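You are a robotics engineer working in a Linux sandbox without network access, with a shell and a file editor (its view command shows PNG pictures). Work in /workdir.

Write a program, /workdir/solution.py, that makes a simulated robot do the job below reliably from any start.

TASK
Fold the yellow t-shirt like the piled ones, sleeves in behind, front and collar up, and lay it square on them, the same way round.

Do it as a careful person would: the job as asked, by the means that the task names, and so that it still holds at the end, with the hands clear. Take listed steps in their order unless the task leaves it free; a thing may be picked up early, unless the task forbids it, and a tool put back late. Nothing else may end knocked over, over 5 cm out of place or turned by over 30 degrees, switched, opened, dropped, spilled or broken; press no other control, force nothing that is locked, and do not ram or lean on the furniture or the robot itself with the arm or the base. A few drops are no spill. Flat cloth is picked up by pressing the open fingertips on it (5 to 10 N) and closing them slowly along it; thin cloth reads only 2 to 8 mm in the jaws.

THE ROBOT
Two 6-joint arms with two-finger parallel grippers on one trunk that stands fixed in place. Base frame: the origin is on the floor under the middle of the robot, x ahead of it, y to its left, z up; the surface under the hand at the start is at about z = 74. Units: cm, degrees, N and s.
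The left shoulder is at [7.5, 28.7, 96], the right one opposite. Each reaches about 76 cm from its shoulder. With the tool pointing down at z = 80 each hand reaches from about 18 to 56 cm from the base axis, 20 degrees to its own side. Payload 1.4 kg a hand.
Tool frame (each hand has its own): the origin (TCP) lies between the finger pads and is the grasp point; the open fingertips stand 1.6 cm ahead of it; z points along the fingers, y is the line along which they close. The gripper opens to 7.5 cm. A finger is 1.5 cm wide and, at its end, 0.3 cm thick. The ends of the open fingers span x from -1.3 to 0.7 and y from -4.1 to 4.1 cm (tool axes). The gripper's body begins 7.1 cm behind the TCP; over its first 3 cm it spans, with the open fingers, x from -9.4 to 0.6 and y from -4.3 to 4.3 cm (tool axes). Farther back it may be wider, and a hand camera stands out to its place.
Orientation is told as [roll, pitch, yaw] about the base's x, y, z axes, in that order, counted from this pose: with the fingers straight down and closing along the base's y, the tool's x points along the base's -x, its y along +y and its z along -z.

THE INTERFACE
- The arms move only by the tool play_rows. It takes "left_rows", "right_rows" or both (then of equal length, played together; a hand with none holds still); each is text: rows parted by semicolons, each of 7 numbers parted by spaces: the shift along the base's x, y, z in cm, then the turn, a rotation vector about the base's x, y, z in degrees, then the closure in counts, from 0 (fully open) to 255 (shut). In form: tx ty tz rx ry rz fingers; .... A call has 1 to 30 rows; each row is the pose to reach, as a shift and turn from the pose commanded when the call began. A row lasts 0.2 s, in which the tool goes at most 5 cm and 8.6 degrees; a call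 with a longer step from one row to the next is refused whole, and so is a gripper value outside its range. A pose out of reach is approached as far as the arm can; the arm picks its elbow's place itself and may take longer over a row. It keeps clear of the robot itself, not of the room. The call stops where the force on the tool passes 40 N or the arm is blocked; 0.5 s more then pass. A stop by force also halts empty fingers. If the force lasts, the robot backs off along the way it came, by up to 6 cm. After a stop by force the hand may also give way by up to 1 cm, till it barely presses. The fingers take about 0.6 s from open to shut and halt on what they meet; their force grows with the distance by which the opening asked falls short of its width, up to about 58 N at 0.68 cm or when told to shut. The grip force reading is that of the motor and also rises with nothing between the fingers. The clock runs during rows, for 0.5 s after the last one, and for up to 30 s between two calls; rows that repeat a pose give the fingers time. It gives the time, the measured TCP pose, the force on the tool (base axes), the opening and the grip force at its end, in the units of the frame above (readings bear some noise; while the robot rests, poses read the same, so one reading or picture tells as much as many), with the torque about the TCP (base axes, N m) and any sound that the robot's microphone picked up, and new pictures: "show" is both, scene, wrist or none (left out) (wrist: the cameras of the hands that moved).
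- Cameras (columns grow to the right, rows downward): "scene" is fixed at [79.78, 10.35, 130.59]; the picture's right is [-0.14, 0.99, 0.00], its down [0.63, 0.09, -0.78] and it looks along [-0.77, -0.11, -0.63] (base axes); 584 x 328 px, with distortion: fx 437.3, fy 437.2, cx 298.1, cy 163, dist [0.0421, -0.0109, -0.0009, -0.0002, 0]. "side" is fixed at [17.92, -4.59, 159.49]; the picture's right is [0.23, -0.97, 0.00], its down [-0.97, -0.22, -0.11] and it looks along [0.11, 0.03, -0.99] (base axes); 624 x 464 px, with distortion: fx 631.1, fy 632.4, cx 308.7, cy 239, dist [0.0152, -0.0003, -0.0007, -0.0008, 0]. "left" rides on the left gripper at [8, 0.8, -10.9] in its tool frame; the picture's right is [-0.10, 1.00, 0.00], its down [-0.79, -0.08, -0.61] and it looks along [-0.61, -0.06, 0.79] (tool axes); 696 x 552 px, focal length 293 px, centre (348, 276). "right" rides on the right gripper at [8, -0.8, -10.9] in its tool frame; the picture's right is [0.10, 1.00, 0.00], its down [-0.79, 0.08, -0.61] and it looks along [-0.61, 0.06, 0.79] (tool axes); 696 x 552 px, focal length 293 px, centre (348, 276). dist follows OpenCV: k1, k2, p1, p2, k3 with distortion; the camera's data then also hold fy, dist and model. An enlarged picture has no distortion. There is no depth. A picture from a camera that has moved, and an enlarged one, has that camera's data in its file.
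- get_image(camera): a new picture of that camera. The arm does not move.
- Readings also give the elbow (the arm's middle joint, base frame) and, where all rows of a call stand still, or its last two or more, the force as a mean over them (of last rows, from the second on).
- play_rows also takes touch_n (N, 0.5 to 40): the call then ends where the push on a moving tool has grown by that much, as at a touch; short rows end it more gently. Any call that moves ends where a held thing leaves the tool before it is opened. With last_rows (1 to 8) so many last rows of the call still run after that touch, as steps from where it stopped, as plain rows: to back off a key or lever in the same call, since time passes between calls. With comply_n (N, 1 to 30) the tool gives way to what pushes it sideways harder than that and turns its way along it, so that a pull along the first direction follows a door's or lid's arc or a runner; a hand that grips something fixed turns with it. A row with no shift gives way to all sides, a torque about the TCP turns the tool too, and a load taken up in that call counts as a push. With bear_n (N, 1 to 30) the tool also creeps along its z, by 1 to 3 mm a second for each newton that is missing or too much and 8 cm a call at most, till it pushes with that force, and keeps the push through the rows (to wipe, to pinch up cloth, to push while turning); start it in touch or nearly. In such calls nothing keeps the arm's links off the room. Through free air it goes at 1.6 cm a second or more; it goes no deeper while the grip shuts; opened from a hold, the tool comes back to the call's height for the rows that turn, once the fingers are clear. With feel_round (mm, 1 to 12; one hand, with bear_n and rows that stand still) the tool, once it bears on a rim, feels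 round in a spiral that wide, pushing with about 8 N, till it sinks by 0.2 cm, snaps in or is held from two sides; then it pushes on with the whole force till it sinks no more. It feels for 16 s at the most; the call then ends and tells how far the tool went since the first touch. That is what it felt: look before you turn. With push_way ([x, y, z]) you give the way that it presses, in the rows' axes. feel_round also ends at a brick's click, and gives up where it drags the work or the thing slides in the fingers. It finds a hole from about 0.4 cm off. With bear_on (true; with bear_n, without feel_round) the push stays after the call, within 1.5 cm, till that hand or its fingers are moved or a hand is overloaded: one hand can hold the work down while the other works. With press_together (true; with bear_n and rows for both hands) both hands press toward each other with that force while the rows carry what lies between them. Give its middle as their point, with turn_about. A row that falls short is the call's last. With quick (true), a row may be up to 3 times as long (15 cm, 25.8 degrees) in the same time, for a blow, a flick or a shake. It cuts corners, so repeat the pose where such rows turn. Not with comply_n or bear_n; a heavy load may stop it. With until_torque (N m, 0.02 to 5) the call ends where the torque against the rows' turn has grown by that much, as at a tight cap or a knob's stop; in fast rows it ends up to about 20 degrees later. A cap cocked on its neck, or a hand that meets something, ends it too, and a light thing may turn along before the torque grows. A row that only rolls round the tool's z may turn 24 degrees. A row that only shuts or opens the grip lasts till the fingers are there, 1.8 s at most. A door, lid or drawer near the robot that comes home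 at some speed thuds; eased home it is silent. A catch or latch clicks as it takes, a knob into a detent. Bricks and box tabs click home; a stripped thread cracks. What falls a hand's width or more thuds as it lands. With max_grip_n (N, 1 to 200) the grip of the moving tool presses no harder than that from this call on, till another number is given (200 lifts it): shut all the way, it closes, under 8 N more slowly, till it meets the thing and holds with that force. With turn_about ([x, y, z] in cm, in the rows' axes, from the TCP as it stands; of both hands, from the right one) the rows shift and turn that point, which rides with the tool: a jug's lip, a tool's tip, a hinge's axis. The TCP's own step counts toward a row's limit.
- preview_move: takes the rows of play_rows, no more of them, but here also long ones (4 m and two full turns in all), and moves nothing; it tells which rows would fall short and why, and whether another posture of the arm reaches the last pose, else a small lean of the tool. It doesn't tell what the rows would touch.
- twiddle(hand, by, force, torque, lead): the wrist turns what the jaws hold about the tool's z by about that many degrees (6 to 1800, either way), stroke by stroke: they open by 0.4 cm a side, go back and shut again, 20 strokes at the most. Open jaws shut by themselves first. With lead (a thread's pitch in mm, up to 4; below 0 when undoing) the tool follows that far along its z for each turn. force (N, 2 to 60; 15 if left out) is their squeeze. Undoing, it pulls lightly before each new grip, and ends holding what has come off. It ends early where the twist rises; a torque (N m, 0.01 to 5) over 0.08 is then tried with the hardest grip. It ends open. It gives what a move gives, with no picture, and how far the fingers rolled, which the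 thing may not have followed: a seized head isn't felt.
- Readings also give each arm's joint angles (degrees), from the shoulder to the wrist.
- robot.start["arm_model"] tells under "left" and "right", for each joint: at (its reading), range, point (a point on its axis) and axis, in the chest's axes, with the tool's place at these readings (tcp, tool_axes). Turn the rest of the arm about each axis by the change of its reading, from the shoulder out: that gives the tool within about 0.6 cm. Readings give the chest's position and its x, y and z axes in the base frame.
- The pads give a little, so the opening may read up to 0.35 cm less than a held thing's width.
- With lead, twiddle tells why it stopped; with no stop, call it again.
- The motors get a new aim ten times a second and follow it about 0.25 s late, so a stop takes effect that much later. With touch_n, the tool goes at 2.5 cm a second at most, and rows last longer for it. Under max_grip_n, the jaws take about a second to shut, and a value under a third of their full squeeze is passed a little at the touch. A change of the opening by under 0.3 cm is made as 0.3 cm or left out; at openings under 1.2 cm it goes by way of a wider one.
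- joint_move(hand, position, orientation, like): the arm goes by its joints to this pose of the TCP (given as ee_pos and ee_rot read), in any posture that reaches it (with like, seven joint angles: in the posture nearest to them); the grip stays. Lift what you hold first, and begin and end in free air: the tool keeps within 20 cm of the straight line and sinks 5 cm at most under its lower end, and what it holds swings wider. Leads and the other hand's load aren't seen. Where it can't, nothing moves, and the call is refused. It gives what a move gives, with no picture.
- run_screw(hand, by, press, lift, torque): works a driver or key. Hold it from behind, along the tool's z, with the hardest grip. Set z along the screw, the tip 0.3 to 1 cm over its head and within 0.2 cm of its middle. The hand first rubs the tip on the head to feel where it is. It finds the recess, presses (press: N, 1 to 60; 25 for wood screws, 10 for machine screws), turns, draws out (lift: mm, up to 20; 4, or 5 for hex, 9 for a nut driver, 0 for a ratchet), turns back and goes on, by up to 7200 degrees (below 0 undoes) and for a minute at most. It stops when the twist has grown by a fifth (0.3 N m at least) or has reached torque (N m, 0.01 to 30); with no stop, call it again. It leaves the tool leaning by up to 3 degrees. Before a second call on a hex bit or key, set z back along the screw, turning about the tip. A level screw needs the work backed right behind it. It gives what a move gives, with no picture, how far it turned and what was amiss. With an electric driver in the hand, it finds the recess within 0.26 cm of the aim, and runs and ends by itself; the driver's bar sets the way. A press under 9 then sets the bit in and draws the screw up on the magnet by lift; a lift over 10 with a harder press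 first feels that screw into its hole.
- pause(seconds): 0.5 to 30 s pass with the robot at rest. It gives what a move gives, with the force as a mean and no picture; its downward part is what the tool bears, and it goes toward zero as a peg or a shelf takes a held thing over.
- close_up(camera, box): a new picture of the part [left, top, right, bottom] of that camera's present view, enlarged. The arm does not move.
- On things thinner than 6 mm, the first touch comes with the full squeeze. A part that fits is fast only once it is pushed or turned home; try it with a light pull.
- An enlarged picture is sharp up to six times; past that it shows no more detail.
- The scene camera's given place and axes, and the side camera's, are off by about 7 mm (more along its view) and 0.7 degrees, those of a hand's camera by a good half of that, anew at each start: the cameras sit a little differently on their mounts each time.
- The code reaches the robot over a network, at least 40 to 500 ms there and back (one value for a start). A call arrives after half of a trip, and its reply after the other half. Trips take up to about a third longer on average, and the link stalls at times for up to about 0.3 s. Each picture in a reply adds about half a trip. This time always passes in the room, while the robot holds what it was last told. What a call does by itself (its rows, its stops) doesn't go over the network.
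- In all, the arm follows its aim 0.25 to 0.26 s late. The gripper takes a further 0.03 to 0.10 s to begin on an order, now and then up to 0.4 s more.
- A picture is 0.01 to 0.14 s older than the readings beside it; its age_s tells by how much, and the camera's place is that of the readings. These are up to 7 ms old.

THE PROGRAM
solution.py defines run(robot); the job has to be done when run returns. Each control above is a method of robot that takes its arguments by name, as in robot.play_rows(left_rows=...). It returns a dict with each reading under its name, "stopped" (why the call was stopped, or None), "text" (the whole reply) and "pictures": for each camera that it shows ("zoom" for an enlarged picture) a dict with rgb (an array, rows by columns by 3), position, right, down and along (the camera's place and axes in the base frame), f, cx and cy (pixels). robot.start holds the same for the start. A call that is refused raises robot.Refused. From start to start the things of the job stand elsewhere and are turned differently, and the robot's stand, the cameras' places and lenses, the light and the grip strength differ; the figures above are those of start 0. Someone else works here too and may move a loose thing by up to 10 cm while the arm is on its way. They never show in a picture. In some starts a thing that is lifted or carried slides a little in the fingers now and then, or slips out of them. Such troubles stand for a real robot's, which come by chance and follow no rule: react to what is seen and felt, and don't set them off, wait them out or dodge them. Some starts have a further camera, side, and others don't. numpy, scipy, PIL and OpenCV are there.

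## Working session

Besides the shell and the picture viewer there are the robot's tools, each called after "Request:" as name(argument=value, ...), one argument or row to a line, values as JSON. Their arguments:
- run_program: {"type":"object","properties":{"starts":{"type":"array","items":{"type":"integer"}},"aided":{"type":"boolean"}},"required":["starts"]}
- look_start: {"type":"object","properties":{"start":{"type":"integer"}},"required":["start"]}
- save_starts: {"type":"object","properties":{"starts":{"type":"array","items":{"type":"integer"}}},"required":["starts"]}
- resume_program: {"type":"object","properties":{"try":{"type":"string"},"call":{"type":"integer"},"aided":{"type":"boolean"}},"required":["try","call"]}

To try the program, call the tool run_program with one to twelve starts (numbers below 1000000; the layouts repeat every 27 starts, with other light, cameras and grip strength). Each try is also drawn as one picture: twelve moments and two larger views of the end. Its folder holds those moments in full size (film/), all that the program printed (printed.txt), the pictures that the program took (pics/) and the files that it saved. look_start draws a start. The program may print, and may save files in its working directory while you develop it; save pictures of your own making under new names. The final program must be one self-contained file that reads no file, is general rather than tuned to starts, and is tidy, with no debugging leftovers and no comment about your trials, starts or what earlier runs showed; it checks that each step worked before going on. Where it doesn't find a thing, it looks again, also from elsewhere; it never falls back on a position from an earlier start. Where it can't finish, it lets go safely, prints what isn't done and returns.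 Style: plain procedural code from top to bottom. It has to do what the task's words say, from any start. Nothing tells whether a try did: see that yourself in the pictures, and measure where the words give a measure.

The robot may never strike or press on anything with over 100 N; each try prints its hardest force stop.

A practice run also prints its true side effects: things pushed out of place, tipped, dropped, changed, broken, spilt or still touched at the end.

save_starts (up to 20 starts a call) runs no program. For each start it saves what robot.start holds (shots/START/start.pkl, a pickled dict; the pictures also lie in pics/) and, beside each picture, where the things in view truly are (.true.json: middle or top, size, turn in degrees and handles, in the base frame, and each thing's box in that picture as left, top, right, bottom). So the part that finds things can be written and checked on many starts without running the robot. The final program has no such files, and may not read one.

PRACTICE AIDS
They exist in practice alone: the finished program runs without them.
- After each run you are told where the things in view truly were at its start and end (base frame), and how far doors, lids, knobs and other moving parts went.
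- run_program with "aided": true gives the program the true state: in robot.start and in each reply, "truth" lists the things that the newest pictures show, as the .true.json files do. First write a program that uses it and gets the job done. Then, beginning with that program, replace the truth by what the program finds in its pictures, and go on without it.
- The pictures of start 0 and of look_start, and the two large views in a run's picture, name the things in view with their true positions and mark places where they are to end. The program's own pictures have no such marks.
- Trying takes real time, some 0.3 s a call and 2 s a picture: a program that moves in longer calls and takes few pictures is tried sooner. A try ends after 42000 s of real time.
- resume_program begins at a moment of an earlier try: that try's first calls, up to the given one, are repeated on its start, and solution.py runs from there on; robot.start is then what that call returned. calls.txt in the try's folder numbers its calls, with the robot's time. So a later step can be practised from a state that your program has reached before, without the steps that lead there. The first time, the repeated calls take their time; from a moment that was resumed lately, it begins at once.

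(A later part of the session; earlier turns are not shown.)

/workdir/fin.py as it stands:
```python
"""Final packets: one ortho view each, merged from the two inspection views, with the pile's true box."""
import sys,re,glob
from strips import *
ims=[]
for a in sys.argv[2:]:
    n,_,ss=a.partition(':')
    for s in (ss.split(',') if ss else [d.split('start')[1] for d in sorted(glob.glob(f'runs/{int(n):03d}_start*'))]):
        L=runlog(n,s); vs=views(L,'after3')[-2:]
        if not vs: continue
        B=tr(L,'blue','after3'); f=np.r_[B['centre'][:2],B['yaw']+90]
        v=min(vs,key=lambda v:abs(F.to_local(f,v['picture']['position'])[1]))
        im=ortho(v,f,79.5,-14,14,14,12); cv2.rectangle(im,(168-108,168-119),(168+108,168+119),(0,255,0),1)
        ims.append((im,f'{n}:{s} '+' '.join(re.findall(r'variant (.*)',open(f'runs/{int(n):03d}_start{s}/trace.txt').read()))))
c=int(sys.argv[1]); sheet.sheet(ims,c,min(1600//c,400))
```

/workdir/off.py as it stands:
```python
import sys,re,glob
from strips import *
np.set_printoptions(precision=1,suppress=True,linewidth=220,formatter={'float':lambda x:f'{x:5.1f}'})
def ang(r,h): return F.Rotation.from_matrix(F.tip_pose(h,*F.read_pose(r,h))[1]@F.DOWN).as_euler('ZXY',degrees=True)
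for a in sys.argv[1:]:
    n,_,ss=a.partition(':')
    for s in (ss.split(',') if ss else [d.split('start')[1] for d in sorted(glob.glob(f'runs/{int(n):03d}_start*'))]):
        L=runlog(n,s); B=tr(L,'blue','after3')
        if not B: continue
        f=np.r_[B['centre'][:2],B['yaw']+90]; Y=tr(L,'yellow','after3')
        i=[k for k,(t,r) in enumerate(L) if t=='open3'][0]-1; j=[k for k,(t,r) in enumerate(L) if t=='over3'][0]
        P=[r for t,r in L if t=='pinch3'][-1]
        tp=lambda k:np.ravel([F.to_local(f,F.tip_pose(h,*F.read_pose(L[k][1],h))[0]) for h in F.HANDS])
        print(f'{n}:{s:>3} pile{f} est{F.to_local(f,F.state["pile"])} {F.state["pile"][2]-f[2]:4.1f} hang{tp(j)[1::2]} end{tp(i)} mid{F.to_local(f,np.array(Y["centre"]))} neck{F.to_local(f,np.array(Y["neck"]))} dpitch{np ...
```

Request:
run_program(
  starts=[19,3,8,16,2,20,13,0,9,18,24,26],
  aided=true,
)

```text
start 19: the program ran to its end; ended at 178 s after 91 calls; force stops 0; side effects: none; picture: runs/028_start19/film.png
truly, at the start (base frame, cm): yellow t-shirt middle [41.2, 10.0, 74.2], its own corners (two of the hem, then the upper outer ends) [[18.0, 20.5, 74.2], [24.2, -8.9, 74.2], [55.8, -10.4, 74.3], [46.3, 34.6, 74.3]], the middle of its top edge [58.8, 13.7, 74.2], 100% lying open; folded blue t-shirt middle [32.9, -33.1, 77.0], turned -52.0 degrees; washing basket middle [46.8, 49.8, 77.5], turned -90.0 degrees; folded red t-shirt middle [32.8, -32.9, 75.0], turned -55.0 degrees
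truly, at the end (base frame, cm): yellow t-shirt middle [33.6, -34.3, 79.5], its own corners (two of the hem, then the upper outer ends) [[38.9, -27.8, 79.4], [41.0, -31.7, 79.4], [35.5, -30.2, 79.6], [40.1, -32.8, 80.3]], the middle of its top edge [41.2, -28.1, 78.2], 28% lying open; folded blue t-shirt middle [32.9, -33.1, 77.0], turned -52.0 degrees; folded red t-shirt middle [32.8, -32.9, 75.0], turned -55.0 degrees; washing basket middle [46.8, 49.8, 77.5], turned -90.0 degrees
-1.5 The folded t-shirt measures 20.0 by 18.7 cm; its edges are up to 2.9 cm off the pile's.
Not done: the t-shirt doesn't lie square on the pile.

start 3: the program ran to its end; ended at 232 s after 111 calls; force stops 0; side effects: none; picture: runs/028_start3/film.png
truly, at the start (base frame, cm): yellow t-shirt middle [38.9, 0.1, 74.2], its own corners (two of the hem, then the upper outer ends) [[17.7, 14.1, 74.2], [19.2, -15.9, 74.2], [50.1, -22.3, 74.3], [47.8, 23.6, 74.3]], the middle of its top edge [56.9, 1.0, 74.2], 100% lying open; folded blue t-shirt middle [38.0, -43.0, 77.0], turned -62.0 degrees; folded red t-shirt middle [38.1, -42.2, 75.0], turned -65.0 degrees
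truly, at the end (base frame, cm): yellow t-shirt middle [37.9, -42.9, 79.5], its own corners (two of the hem, then the upper outer ends) [[41.9, -39.9, 78.4], [43.4, -45.2, 78.4], [42.4, -41.6, 78.2], [45.3, -44.2, 79.5]], the middle of its top edge [47.7, -38.2, 76.8], 28% lying open; folded blue t-shirt middle [38.0, -42.8, 77.0], turned -65.0 degrees; folded red t-shirt middle [38.4, -42.3, 75.0], turned -68.0 degrees; washing basket middle [51.8, 39.8, 77.5], turned -90.0 degrees
-1.5 The folded t-shirt measures 20.1 by 18.2 cm; its edges are up to 1.5 cm off the pile's.

start 8: the program ran to its end; ended at 218 s after 111 calls; force stops 0; side effects: none; picture: runs/028_start8/film.png
truly, at the start (base frame, cm): yellow t-shirt middle [41.8, -1.7, 74.2], its own corners (two of the hem, then the upper outer ends) [[23.0, 15.4, 74.2], [19.8, -14.6, 74.2], [49.4, -25.7, 74.3], [54.2, 20.1, 74.3]], the middle of its top edge [59.7, -3.6, 74.2], 100% lying open; folded blue t-shirt middle [38.2, -43.9, 77.0], turned -56.0 degrees; folded red t-shirt middle [38.2, -43.5, 75.0], turned -59.0 degrees; washing basket middle [51.8, 39.8, 77.5], turned -90.0 degrees
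truly, at the end (base frame, cm): yellow t-shirt middle [38.6, -44.1, 79.6], its own corners (two of the hem, then the upper outer ends) [[39.7, -39.7, 78.4], [43.5, -41.3, 78.3], [40.2, -38.6, 78.2], [46.0, -44.7, 80.2]], the middle of its top edge [47.9, -39.2, 77.2], 27% lying open; folded blue t-shirt middle [38.2, -43.8, 77.0], turned -58.0 degrees; folded red t-shirt middle [38.4, -43.5, 75.0], turned -59.0 degrees; washing basket middle [51.8, 39.8, 77.5], turned -90.0 degrees
-1.5 The folded t-shirt measures 19.8 by 17.3 cm; its edges are up to 1.5 cm off the pile's.

start 16: the program ran to its end; ended at 213 s after 101 calls; force stops 0; side effects: none; picture: runs/028_start16/film.png
truly, at the start (base frame, cm): yellow t-shirt middle [40.1, 10.1, 74.2], its own corners (two of the hem, then the upper outer ends) [[18.9, 24.2, 74.2], [20.3, -5.8, 74.2], [51.2, -12.4, 74.3], [49.1, 33.6, 74.3]], the middle of its top edge [58.1, 10.9, 74.2], 100% lying open; folded blue t-shirt middle [27.8, -30.3, 77.0], turned -69.0 degrees; folded red t-shirt middle [28.0, -29.2, 75.0], turned -71.0 degrees; washing basket middle [46.8, 49.8, 77.5], turned -90.0 degrees
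truly, at the end (base frame, cm): yellow t-shirt middle [31.0, -30.1, 79.5], its own corners (two of the hem, then the upper outer ends) [[34.7, -27.4, 78.6], [38.2, -34.8, 78.5], [34.6, -28.5, 78.2], [37.5, -33.0, 80.0]], the middle of its top edge [40.8, -25.5, 76.6], 28% lying open; folded blue t-shirt middle [31.2, -30.3, 77.0], turned -69.0 degrees; folded red t-shirt middle [31.4, -29.2, 75.0], turned -71.0 degrees; washing basket middle [46.8, 49.8, 77.5], turned -90.0 degrees
-3.5 The folded t-shirt measures 20.4 by 18.3 cm; its edges are up to 1.7 cm off the pile's.

start 2: the program ran to its end; ended at 203 s after 103 calls; force stops 0; side effects: none; picture: runs/028_start2/film.png
truly, at the start (base frame, cm): yellow t-shirt middle [41.5, 1.6, 74.2], its own corners (two of the hem, then the upper outer ends) [[20.3, 15.7, 74.2], [21.7, -14.4, 74.2], [52.6, -20.9, 74.3], [50.5, 25.1, 74.3]], the middle of its top edge [59.5, 2.5, 74.2], 100% lying open; folded blue t-shirt middle [30.3, -39.5, 77.0], turned -64.0 degrees; folded red t-shirt middle [30.5, -38.5, 75.0], turned -67.0 degrees; washing basket middle [46.8, 44.8, 77.5], turned -90.0 degrees
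truly, at the end (base frame, cm): yellow t-shirt middle [32.6, -38.9, 79.6], its own corners (two of the hem, then the upper outer ends) [[36.0, -35.2, 78.5], [38.8, -38.9, 78.5], [36.9, -36.8, 78.2], [39.2, -39.9, 79.8]], the middle of its top edge [41.3, -33.0, 77.1], 29% lying open; folded blue t-shirt middle [32.4, -39.5, 77.0], turned -65.0 degrees; folded red t-shirt middle [32.5, -38.6, 75.0], turned -67.0 degrees; washing basket middle [46.8, 44.8, 77.5], turned -90.0 degrees
-3.5 The folded t-shirt measures 20.0 by 18.6 cm; its edges are up to 1.9 cm off the pile's.

start 20: the program ran to its end; ended at 183 s after 98 calls; force stops 0; side effects: none; picture: runs/028_start20/film.png
truly, at the start (base frame, cm): yellow t-shirt middle [42.3, 14.3, 74.2], its own corners (two of the hem, then the upper outer ends) [[20.1, 26.8, 74.2], [23.7, -3.1, 74.2], [55.0, -7.4, 74.3], [49.6, 38.3, 74.3]], the middle of its top edge [60.2, 16.4, 74.2], 100% lying open; folded blue t-shirt middle [33.5, -26.7, 77.0], turned -121.0 degrees; folded red t-shirt middle [33.6, -26.2, 75.0], turned -124.0 degrees; washing basket middle [51.8, 54.8, 77.5], turned -90.0 degrees
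truly, at the end (base frame, cm): yellow t-shirt middle [33.0, -26.3, 79.9], its own corners (two of the hem, then the upper outer ends) [[37.0, -30.2, 78.7], [36.2, -29.7, 78.8], [37.0, -27.8, 79.2], [35.0, -32.3, 80.9]], the middle of its top edge [42.8, -29.9, 78.2], 26% lying open; folded blue t-shirt middle [33.5, -26.7, 77.0], turned -121.0 degrees; folded red t-shirt middle [33.6, -26.2, 75.0], turned -124.0 degrees
-3.5 The folded t-shirt measures 19.9 by 18.6 cm; its edges are up to 1.3 cm off the pile's.

start 13: the program ran to its end; ended at 196 s after 103 calls; force stops 0; side effects: none; picture: runs/028_start13/film.png
truly, at the start (base frame, cm): yellow t-shirt middle [41.1, 5.0, 74.2], its own corners (two of the hem, then the upper outer ends) [[20.5, 20.0, 74.2], [20.7, -10.1, 74.2], [51.3, -17.9, 74.3], [51.0, 28.1, 74.3]], the middle of its top edge [59.1, 5.1, 74.2], 100% lying open; folded blue t-shirt middle [25.2, -32.8, 77.0], turned -84.0 degrees; folded red t-shirt middle [25.8, -32.0, 75.0], turned -87.0 degrees; washing basket middle [46.8, 49.8, 77.5], turned -90.0 degrees
truly, at the end (base frame, cm): yellow t-shirt middle [28.6, -33.5, 79.8], its own corners (two of the hem, then the upper outer ends) [[31.9, -33.3, 78.2], [33.5, -34.0, 78.7], [32.7, -32.0, 78.2], [34.3, -38.8, 79.9]], the middle of its top edge [39.1, -34.1, 76.9], 25% lying open; folded blue t-shirt middle [28.4, -32.7, 77.0], turned -85.0 degrees; folded red t-shirt middle [28.9, -32.0, 75.0], turned -87.0 degrees; washing basket middle [46.8, 49.8, 77.5], turned -90.0 degrees
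-1.5 The folded t-shirt measures 20.0 by 15.9 cm; its edges are up to 1.9 cm off the pile's.

start 0: the program ran to its end; ended at 160 s after 89 calls; force stops 0; side effects: none; picture: runs/028_start0/film.png
truly, at the start (base frame, cm): yellow t-shirt middle [40.6, 5.2, 74.2], its own corners (two of the hem, then the upper outer ends) [[19.6, 19.6, 74.2], [20.6, -10.5, 74.2], [51.5, -17.4, 74.3], [49.9, 28.6, 74.3]], the middle of its top edge [58.6, 5.8, 74.2], 100% lying open; folded blue t-shirt middle [37.0, -39.2, 77.0], turned -66.0 degrees; folded red t-shirt middle [37.2, -38.2, 75.0], turned -68.0 degrees
truly, at the end (base frame, cm): yellow t-shirt middle [36.6, -39.5, 79.6], its own corners (two of the hem, then the upper outer ends) [[41.7, -35.6, 78.4], [42.1, -42.4, 79.1], [41.1, -34.5, 79.3], [43.2, -40.8, 79.2]], the middle of its top edge [46.6, -35.0, 77.7], 30% lying open; folded blue t-shirt middle [37.0, -39.2, 77.0], turned -66.0 degrees; folded red t-shirt middle [37.2, -38.2, 75.0], turned -68.0 degrees; washing basket middle [46.8, 44.8, 77.5], turned -90.0 degrees
-1.5 The folded t-shirt measures 20.1 by 18.9 cm; its edges are up to 1.5 cm off the pile's.

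start 9: the program ran to its end; ended at 197 s after 111 calls; force stops 0; side effects: none; picture: runs/028_start9/film.png
truly, at the start (base frame, cm): yellow t-shirt middle [40.1, 7.8, 74.2], its own corners (two of the hem, then the upper outer ends) [[19.1, 22.2, 74.2], [20.1, -7.9, 74.2], [50.9, -14.8, 74.3], [49.4, 31.2, 74.3]], the middle of its top edge [58.1, 8.4, 74.2], 100% lying open; folded blue t-shirt middle [40.6, -34.9, 77.0], turned -85.0 degrees; folded red t-shirt middle [41.2, -34.1, 75.0], turned -87.0 degrees
truly, at the end (base frame, cm): yellow t-shirt middle [39.7, -34.6, 79.8], its own corners (two of the hem, then the upper outer ends) [[42.6, -33.7, 78.7], [44.8, -35.0, 78.4], [43.3, -30.4, 78.2], [45.8, -39.9, 79.4]], the middle of its top edge [51.0, -33.9, 78.1], 26% lying open; folded blue t-shirt middle [40.8, -34.7, 77.0], turned -85.0 degrees; folded red t-shirt middle [41.4, -34.4, 75.0], turned -87.0 degrees; washing basket middle [51.8, 49.8, 77.5], turned -90.0 degrees
-3.5 The folded t-shirt measures 20.7 by 15.6 cm; its edges are up to 1.2 cm off the pile's.

start 18: the program ran to its end; ended at 159 s after 91 calls; force stops 0; side effects: none; picture: runs/028_start18/film.png
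truly, at the start (base frame, cm): yellow t-shirt middle [43.2, 5.8, 74.2], its own corners (two of the hem, then the upper outer ends) [[21.8, 19.7, 74.2], [23.6, -10.4, 74.2], [54.6, -16.5, 74.3], [51.9, 29.4, 74.3]], the middle of its top edge [61.2, 6.9, 74.2], 100% lying open; folded blue t-shirt middle [32.9, -37.8, 77.0], turned -72.0 degrees; folded red t-shirt middle [33.2, -36.7, 75.0], turned -74.0 degrees; washing basket middle [51.8, 49.8, 77.5], turned -90.0 degrees
truly, at the end (base frame, cm): yellow t-shirt middle [32.4, -37.5, 79.6], its own corners (two of the hem, then the upper outer ends) [[39.2, -32.7, 79.1], [41.3, -38.0, 78.8], [35.8, -32.6, 79.8], [39.2, -37.0, 80.0]], the middle of its top edge [41.2, -34.7, 78.2], 27% lying open; folded blue t-shirt middle [32.9, -37.8, 77.0], turned -72.0 degrees; folded red t-shirt middle [33.2, -36.7, 75.0], turned -74.0 degrees; washing basket middle [51.8, 49.8, 77.5], turned -90.0 degrees
-3.5 The folded t-shirt measures 19.2 by 19.4 cm; its edges are up to 1.9 cm off the pile's.

start 24: the program ran to its end; ended at 155 s after 91 calls; force stops 0; side effects: none; picture: runs/028_start24/film.png
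truly, at the start (base frame, cm): yellow t-shirt middle [42.7, 4.4, 74.2], its own corners (two of the hem, then the upper outer ends) [[20.2, 16.3, 74.2], [24.6, -13.5, 74.2], [56.0, -16.9, 74.3], [49.3, 28.6, 74.3]], the middle of its top edge [60.5, 7.0, 74.2], 100% lying open; folded blue t-shirt middle [35.1, -40.5, 77.0], turned -75.0 degrees; folded red t-shirt middle [35.5, -39.5, 75.0], turned -78.0 degrees
truly, at the end (base frame, cm): yellow t-shirt middle [34.4, -39.5, 79.4], its own corners (two of the hem, then the upper outer ends) [[39.3, -32.4, 78.4], [42.7, -39.1, 79.2], [37.4, -35.3, 79.2], [41.4, -41.3, 80.1]], the middle of its top edge [44.1, -37.4, 78.2], 28% lying open; folded blue t-shirt middle [35.1, -40.5, 77.0], turned -75.0 degrees; folded red t-shirt middle [35.5, -39.5, 75.0], turned -78.0 degrees; washing basket middle [51.8, 44.8, 77.5], turned -90.0 degrees
-3.5 The folded t-shirt measures 19.3 by 18.8 cm; its edges are up to 2.2 cm off the pile's.

start 26: the program ran to its end; ended at 201 s after 111 calls; force stops 0; side effects: none; picture: runs/028_start26/film.png
truly, at the start (base frame, cm): yellow t-shirt middle [40.7, -3.0, 74.2], its own corners (two of the hem, then the upper outer ends) [[19.6, 11.3, 74.2], [20.8, -18.8, 74.2], [51.6, -25.6, 74.3], [49.9, 20.4, 74.3]], the middle of its top edge [58.7, -2.3, 74.2], 100% lying open; washing basket middle [46.8, 39.8, 77.5], turned -90.0 degrees; folded blue t-shirt middle [38.7, -46.8, 77.0], turned -80.0 degrees; folded red t-shirt middle [39.1, -45.9, 75.0], turned -82.0 degrees
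truly, at the end (base frame, cm): yellow t-shirt middle [38.5, -47.0, 79.7], its own corners (two of the hem, then the upper outer ends) [[42.1, -45.9, 78.5], [45.9, -49.2, 78.5], [43.2, -43.4, 78.2], [45.2, -50.0, 79.8]], the middle of its top edge [49.3, -46.2, 77.8], 28% lying open; folded blue t-shirt middle [38.9, -47.2, 77.0], turned -82.0 degrees; folded red t-shirt middle [39.5, -46.7, 75.0], turned -85.0 degrees; washing basket middle [46.8, 39.8, 77.5], turned -90.0 degrees
-1.5 The folded t-shirt measures 20.5 by 18.7 cm; its edges are up to 1.6 cm off the pile's.
```

```bash
cd /workdir; python fin.py 4 028; python wid.py 028; python off.py 028; grep -H "STOP\|    !" runs/028*/trace.txt | cut -c1-260
```

```text
028:  0 -1.5 strip [ 16.0  15.2  15.5] margin [  4.1   3.9] final L [  8.4   8.4   8.5   9.0] R [  7.7   8.5   9.0   9.4] W [ 16.1  16.8  17.5  18.3] th 0.65 0.61
028: 13 -1.5 strip [ 13.4  13.3  14.5] margin [  3.7   3.5] final L [  nan   nan   nan   6.3] R [  8.2   8.9   8.6   9.1] W [  nan   nan   nan  15.4] th 0.69 0.8
028: 16 -3.5 strip [ 14.8  14.8  14.9] margin [  4.0   3.9] final L [  8.7   8.4   8.7   8.9] R [  7.3   8.4   8.8   6.9] W [ 16.0  16.9  17.5  15.9] th 0.79 0.63
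028: 18 -3.5 strip [ 14.1  14.9  15.3] margin [  4.0   4.0] final L [  8.9   9.3  10.2  10.9] R [  6.7   7.0   7.8   8.0] W [ 15.6  16.3  18.1  19.0] th 0.6 0.64
028: 19 -1.5 strip [ 14.7  15.4  15.8] margin [  3.7   3.9] final L [  nan   nan   nan   7.0] R [ 10.5  10.4  11.0  10.9] W [  nan   nan   nan  17.9] th 0.66 0.8
028:  2 -3.5 strip [ 14.6  15.7  15.6] margin [  3.9   5.1] final L [  8.9   9.3   9.4   9.9] R [  6.9   7.6   7.3   7.5] W [ 15.8  16.9  16.7  17.4] th 0.65 0.65
028: 20 -3.5 strip [ 15.2  15.8  14.9] margin [  3.8   5.0] final L [  7.7   8.4   8.4   8.5] R [  9.0   8.7   nan   6.9] W [ 16.6  17.0   nan  15.4] th 0.78 0.65
028: 24 -3.5 strip [ 15.2  16.1  16.5] margin [  5.0   3.9] final L [  9.3   9.5  10.7  10.3] R [  6.8   7.2   7.3   7.4] W [ 16.1  16.7  18.0  17.8] th 0.7 0.67
028: 26 -1.5 strip [ 13.7  13.1  16.9] margin [  3.6   3.5] final L [  7.7   8.1   8.6   9.3] R [  7.4   7.6   8.5   9.1] W [ 15.2  15.7  17.0  18.4] th 0.78 0.72
028:  3 -1.5 strip [  nan  14.3  16.7] margin [  3.8   3.7] final L [  7.3   nan   7.8   8.4] R [  7.9   8.5   8.8   8.8] W [ 15.3   nan  16.6  17.3] th 0.65 0.65
028:  8 -1.5 strip [ 13.3  14.2  16.5] margin [  3.8   3.9] final L [  nan   nan   7.4   7.6] R [  8.4   8.8   8.8   9.2] W [  nan   nan  16.2  16.8] th 0.64 0.62
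028:  9 -3.5 strip [ 13.4  12.9  15.4] margin [  3.4   3.4] final L [  7.2   7.1   7.3   7.7] R [  7.3   7.8   7.7   7.8] W [ 14.5  14.9  15.0  15.5] th 0.82 0.75
028:  0 pile[ 37.0 -39.2  24.0] est[ -0.1   0.2]  0.2 hang[  5.7  -4.6] end[ -6.9   5.0  -7.2  -4.7] mid[ -0.5  -0.1] neck[ 10.5  -0.1] dpitch[-25.7   7.9]
028: 13 pile[ 28.4 -32.7   5.0] est[ -0.3  -0.3]  1.0 hang[  4.5  -4.3] end[ -6.2   3.0  -6.5  -4.7] mid[  0.1  -0.8] neck[ 10.5  -2.3] dpitch[-26.6  12.0]
028: 16 pile[ 31.2 -30.3  21.0] est[ -0.2   0.3]  0.6 hang[  5.6  -4.1] end[ -6.6   4.2  -6.9  -4.5] mid[ -0.1   0.3] neck[ 10.7   1.0] dpitch[-26.2  12.1]
028: 18 pile[ 32.9 -37.8  18.0] est[ -0.5   0.9] -0.3 hang[  6.0  -3.8] end[ -7.2   5.0  -7.3  -3.9] mid[ -0.4   0.4] neck[  8.9   0.4] dpitch[-26.2  10.5]
028: 19 pile[ 32.9 -33.1  38.0] est[ -0.3  -0.2]  1.5 hang[  5.7  -4.9] end[ -6.6   3.9  -6.4  -6.2] mid[ -0.2  -1.4] neck[  9.6  -1.2] dpitch[-26.3   6.6]
028:  2 pile[ 32.4 -39.5  25.0] est[ -0.7   0.7] -0.6 hang[  5.7  -3.7] end[ -6.9   4.7  -7.1  -4.1] mid[  0.4   0.5] neck[ 10.8   2.1] dpitch[-26.6   3.1]
028: 20 pile[ 33.5 -26.7 -31.0] est[ -0.4  -0.3]  0.2 hang[  4.5  -5.2] end[ -7.0   4.8  -6.4  -5.1] mid[ -0.6   0.1] neck[  9.6   2.0] dpitch[-31.6  24.1]
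028: 24 pile[ 35.1 -40.5  15.0] est[ -0.8   0.7] -0.7 hang[  6.0  -4.3] end[ -7.4   5.5  -7.6  -4.0] mid[ -0.4   1.1] neck[  9.5   0.7] dpitch[-28.6   9.5]
028: 26 pile[ 36.6 -37.9  22.0] est[ -0.5   0.1]  0.7 hang[  4.9  -3.7] end[ -7.6   3.9  -7.5  -4.0] mid[ -0.4   0.3] neck[ 10.4  -0.2] dpitch[-26.3   9.4]
028:  3 pile[ 34.9 -37.2  27.0] est[  0.3  -0.2]  1.2 hang[  5.3  -4.5] end[ -6.4   3.7  -6.3  -5.1] mid[  0.0   0.0] neck[ 10.7   0.3] dpitch[-25.7   7.5]
028:  8 pile[ 34.2 -37.3  33.0] est[ -0.5   0.1]  1.4 hang[  5.4  -3.8] end[ -7.2   3.3  -6.8  -5.0] mid[  0.1  -0.4] neck[ 10.5  -1.3] dpitch[-26.7   2.0]
028:  9 pile[ 40.5 -31.6   7.0] est[ -0.4   0.0] -0.2 hang[  4.7  -4.0] end[ -7.7   4.0  -7.9  -4.0] mid[ -1.2   0.1] neck[ 10.1  -0.2] dpitch[-27.5  17.7]
runs/028_start20/trace.txt:    ! right hand out of reach, approached as far as the arm can: row 5 (row 5: the arm would meet the robot's body; short by 0.4 cm and 1.0 degrees)
runs/028_start20/trace.txt:    ! right hand out of reach, approached as far as the arm can: row 2 (row 2: the arm would meet the robot's body; short by 0.8 cm and 5.0 degrees)
runs/028_start20/trace.txt:    ! right hand out of reach, approached as far as the arm can: row 2 (row 2: the arm would meet the robot's body; short by 0.8 cm and 5.0 degrees)
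```

View /workdir/v.png

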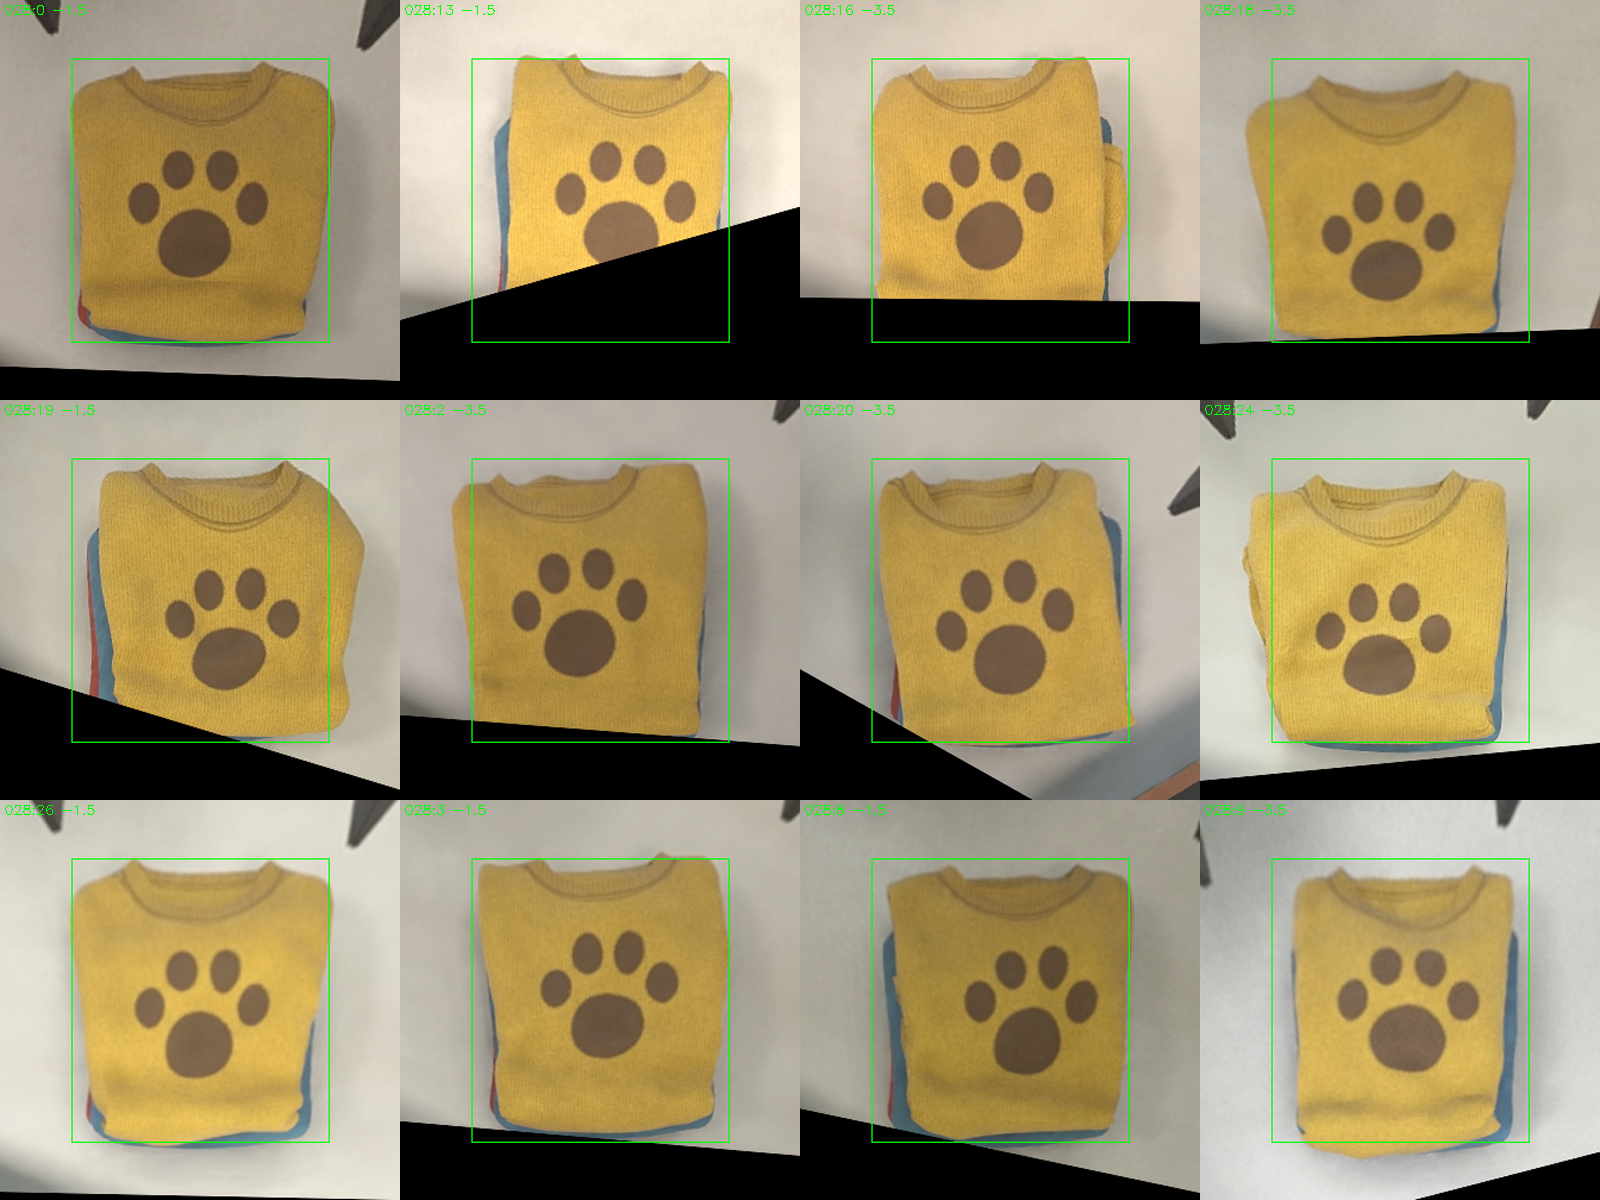

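```bash
cd /workdir; ls; wc final.py; cat solution.py
```

```text
__pycache__
asg.py
b17.py
cal1.py
cal2.pkl
cal2.py
chk.py
chk2.py
chk3.py
clos.py
cmp.py
col.py
coll.py
coll2.py
coll3.py
core.py
dbg10.py
dbg11.py
dev.py
ev.py
exp16.py
exp3.py
exp_full.py
fake.py
fake2.py
fin.py
final.py
final_v1.py
final_v2.py
final_v3.py
final_v4.py
final_v5.py
final_v6.py
final_v7.py
fk.sh
flaps.py
fs.py
gaps.py
hang.py
hov.py
jfit.py
kin.py
layouts.pkl
lib.py
m_right.png
m_scene.png
m_side.png
mont.py
off.py
ortho.py
ov.py
perr.py
perr2.py
pics
pile.py
plat.py
plat2.py
rate.py
raw.py
reach.py
reach2.py
reach3.py
res.py
res2.py
res3.py
res4.py
res5.py
res6.py
runs
sheet.py
shots
slv.py
solution.py
splay.py
st2.py
start0
steps.py
strips.py
t3.py
t4.py
t5.py
tab.py
tcal.py
tips.py
tips2.py
tk.py
tk2.py
tmpl.py
tp.py
two.py
v.png
v2.png
vis.py
wid.py
wrap.py
 1052  6156 47486 final.py
import sys; sys.path.insert(0,'/workdir')
from wrap import *
def main(robot):
    k=claim('s')
    F.HALF_SKEW=(-1.5,-3.5)[k%2]
    say('variant',F.HALF_SKEW); print(F.HALF_SKEW,end=' ')
    F.run(robot)
def run(robot): guarded(main,robot)
```

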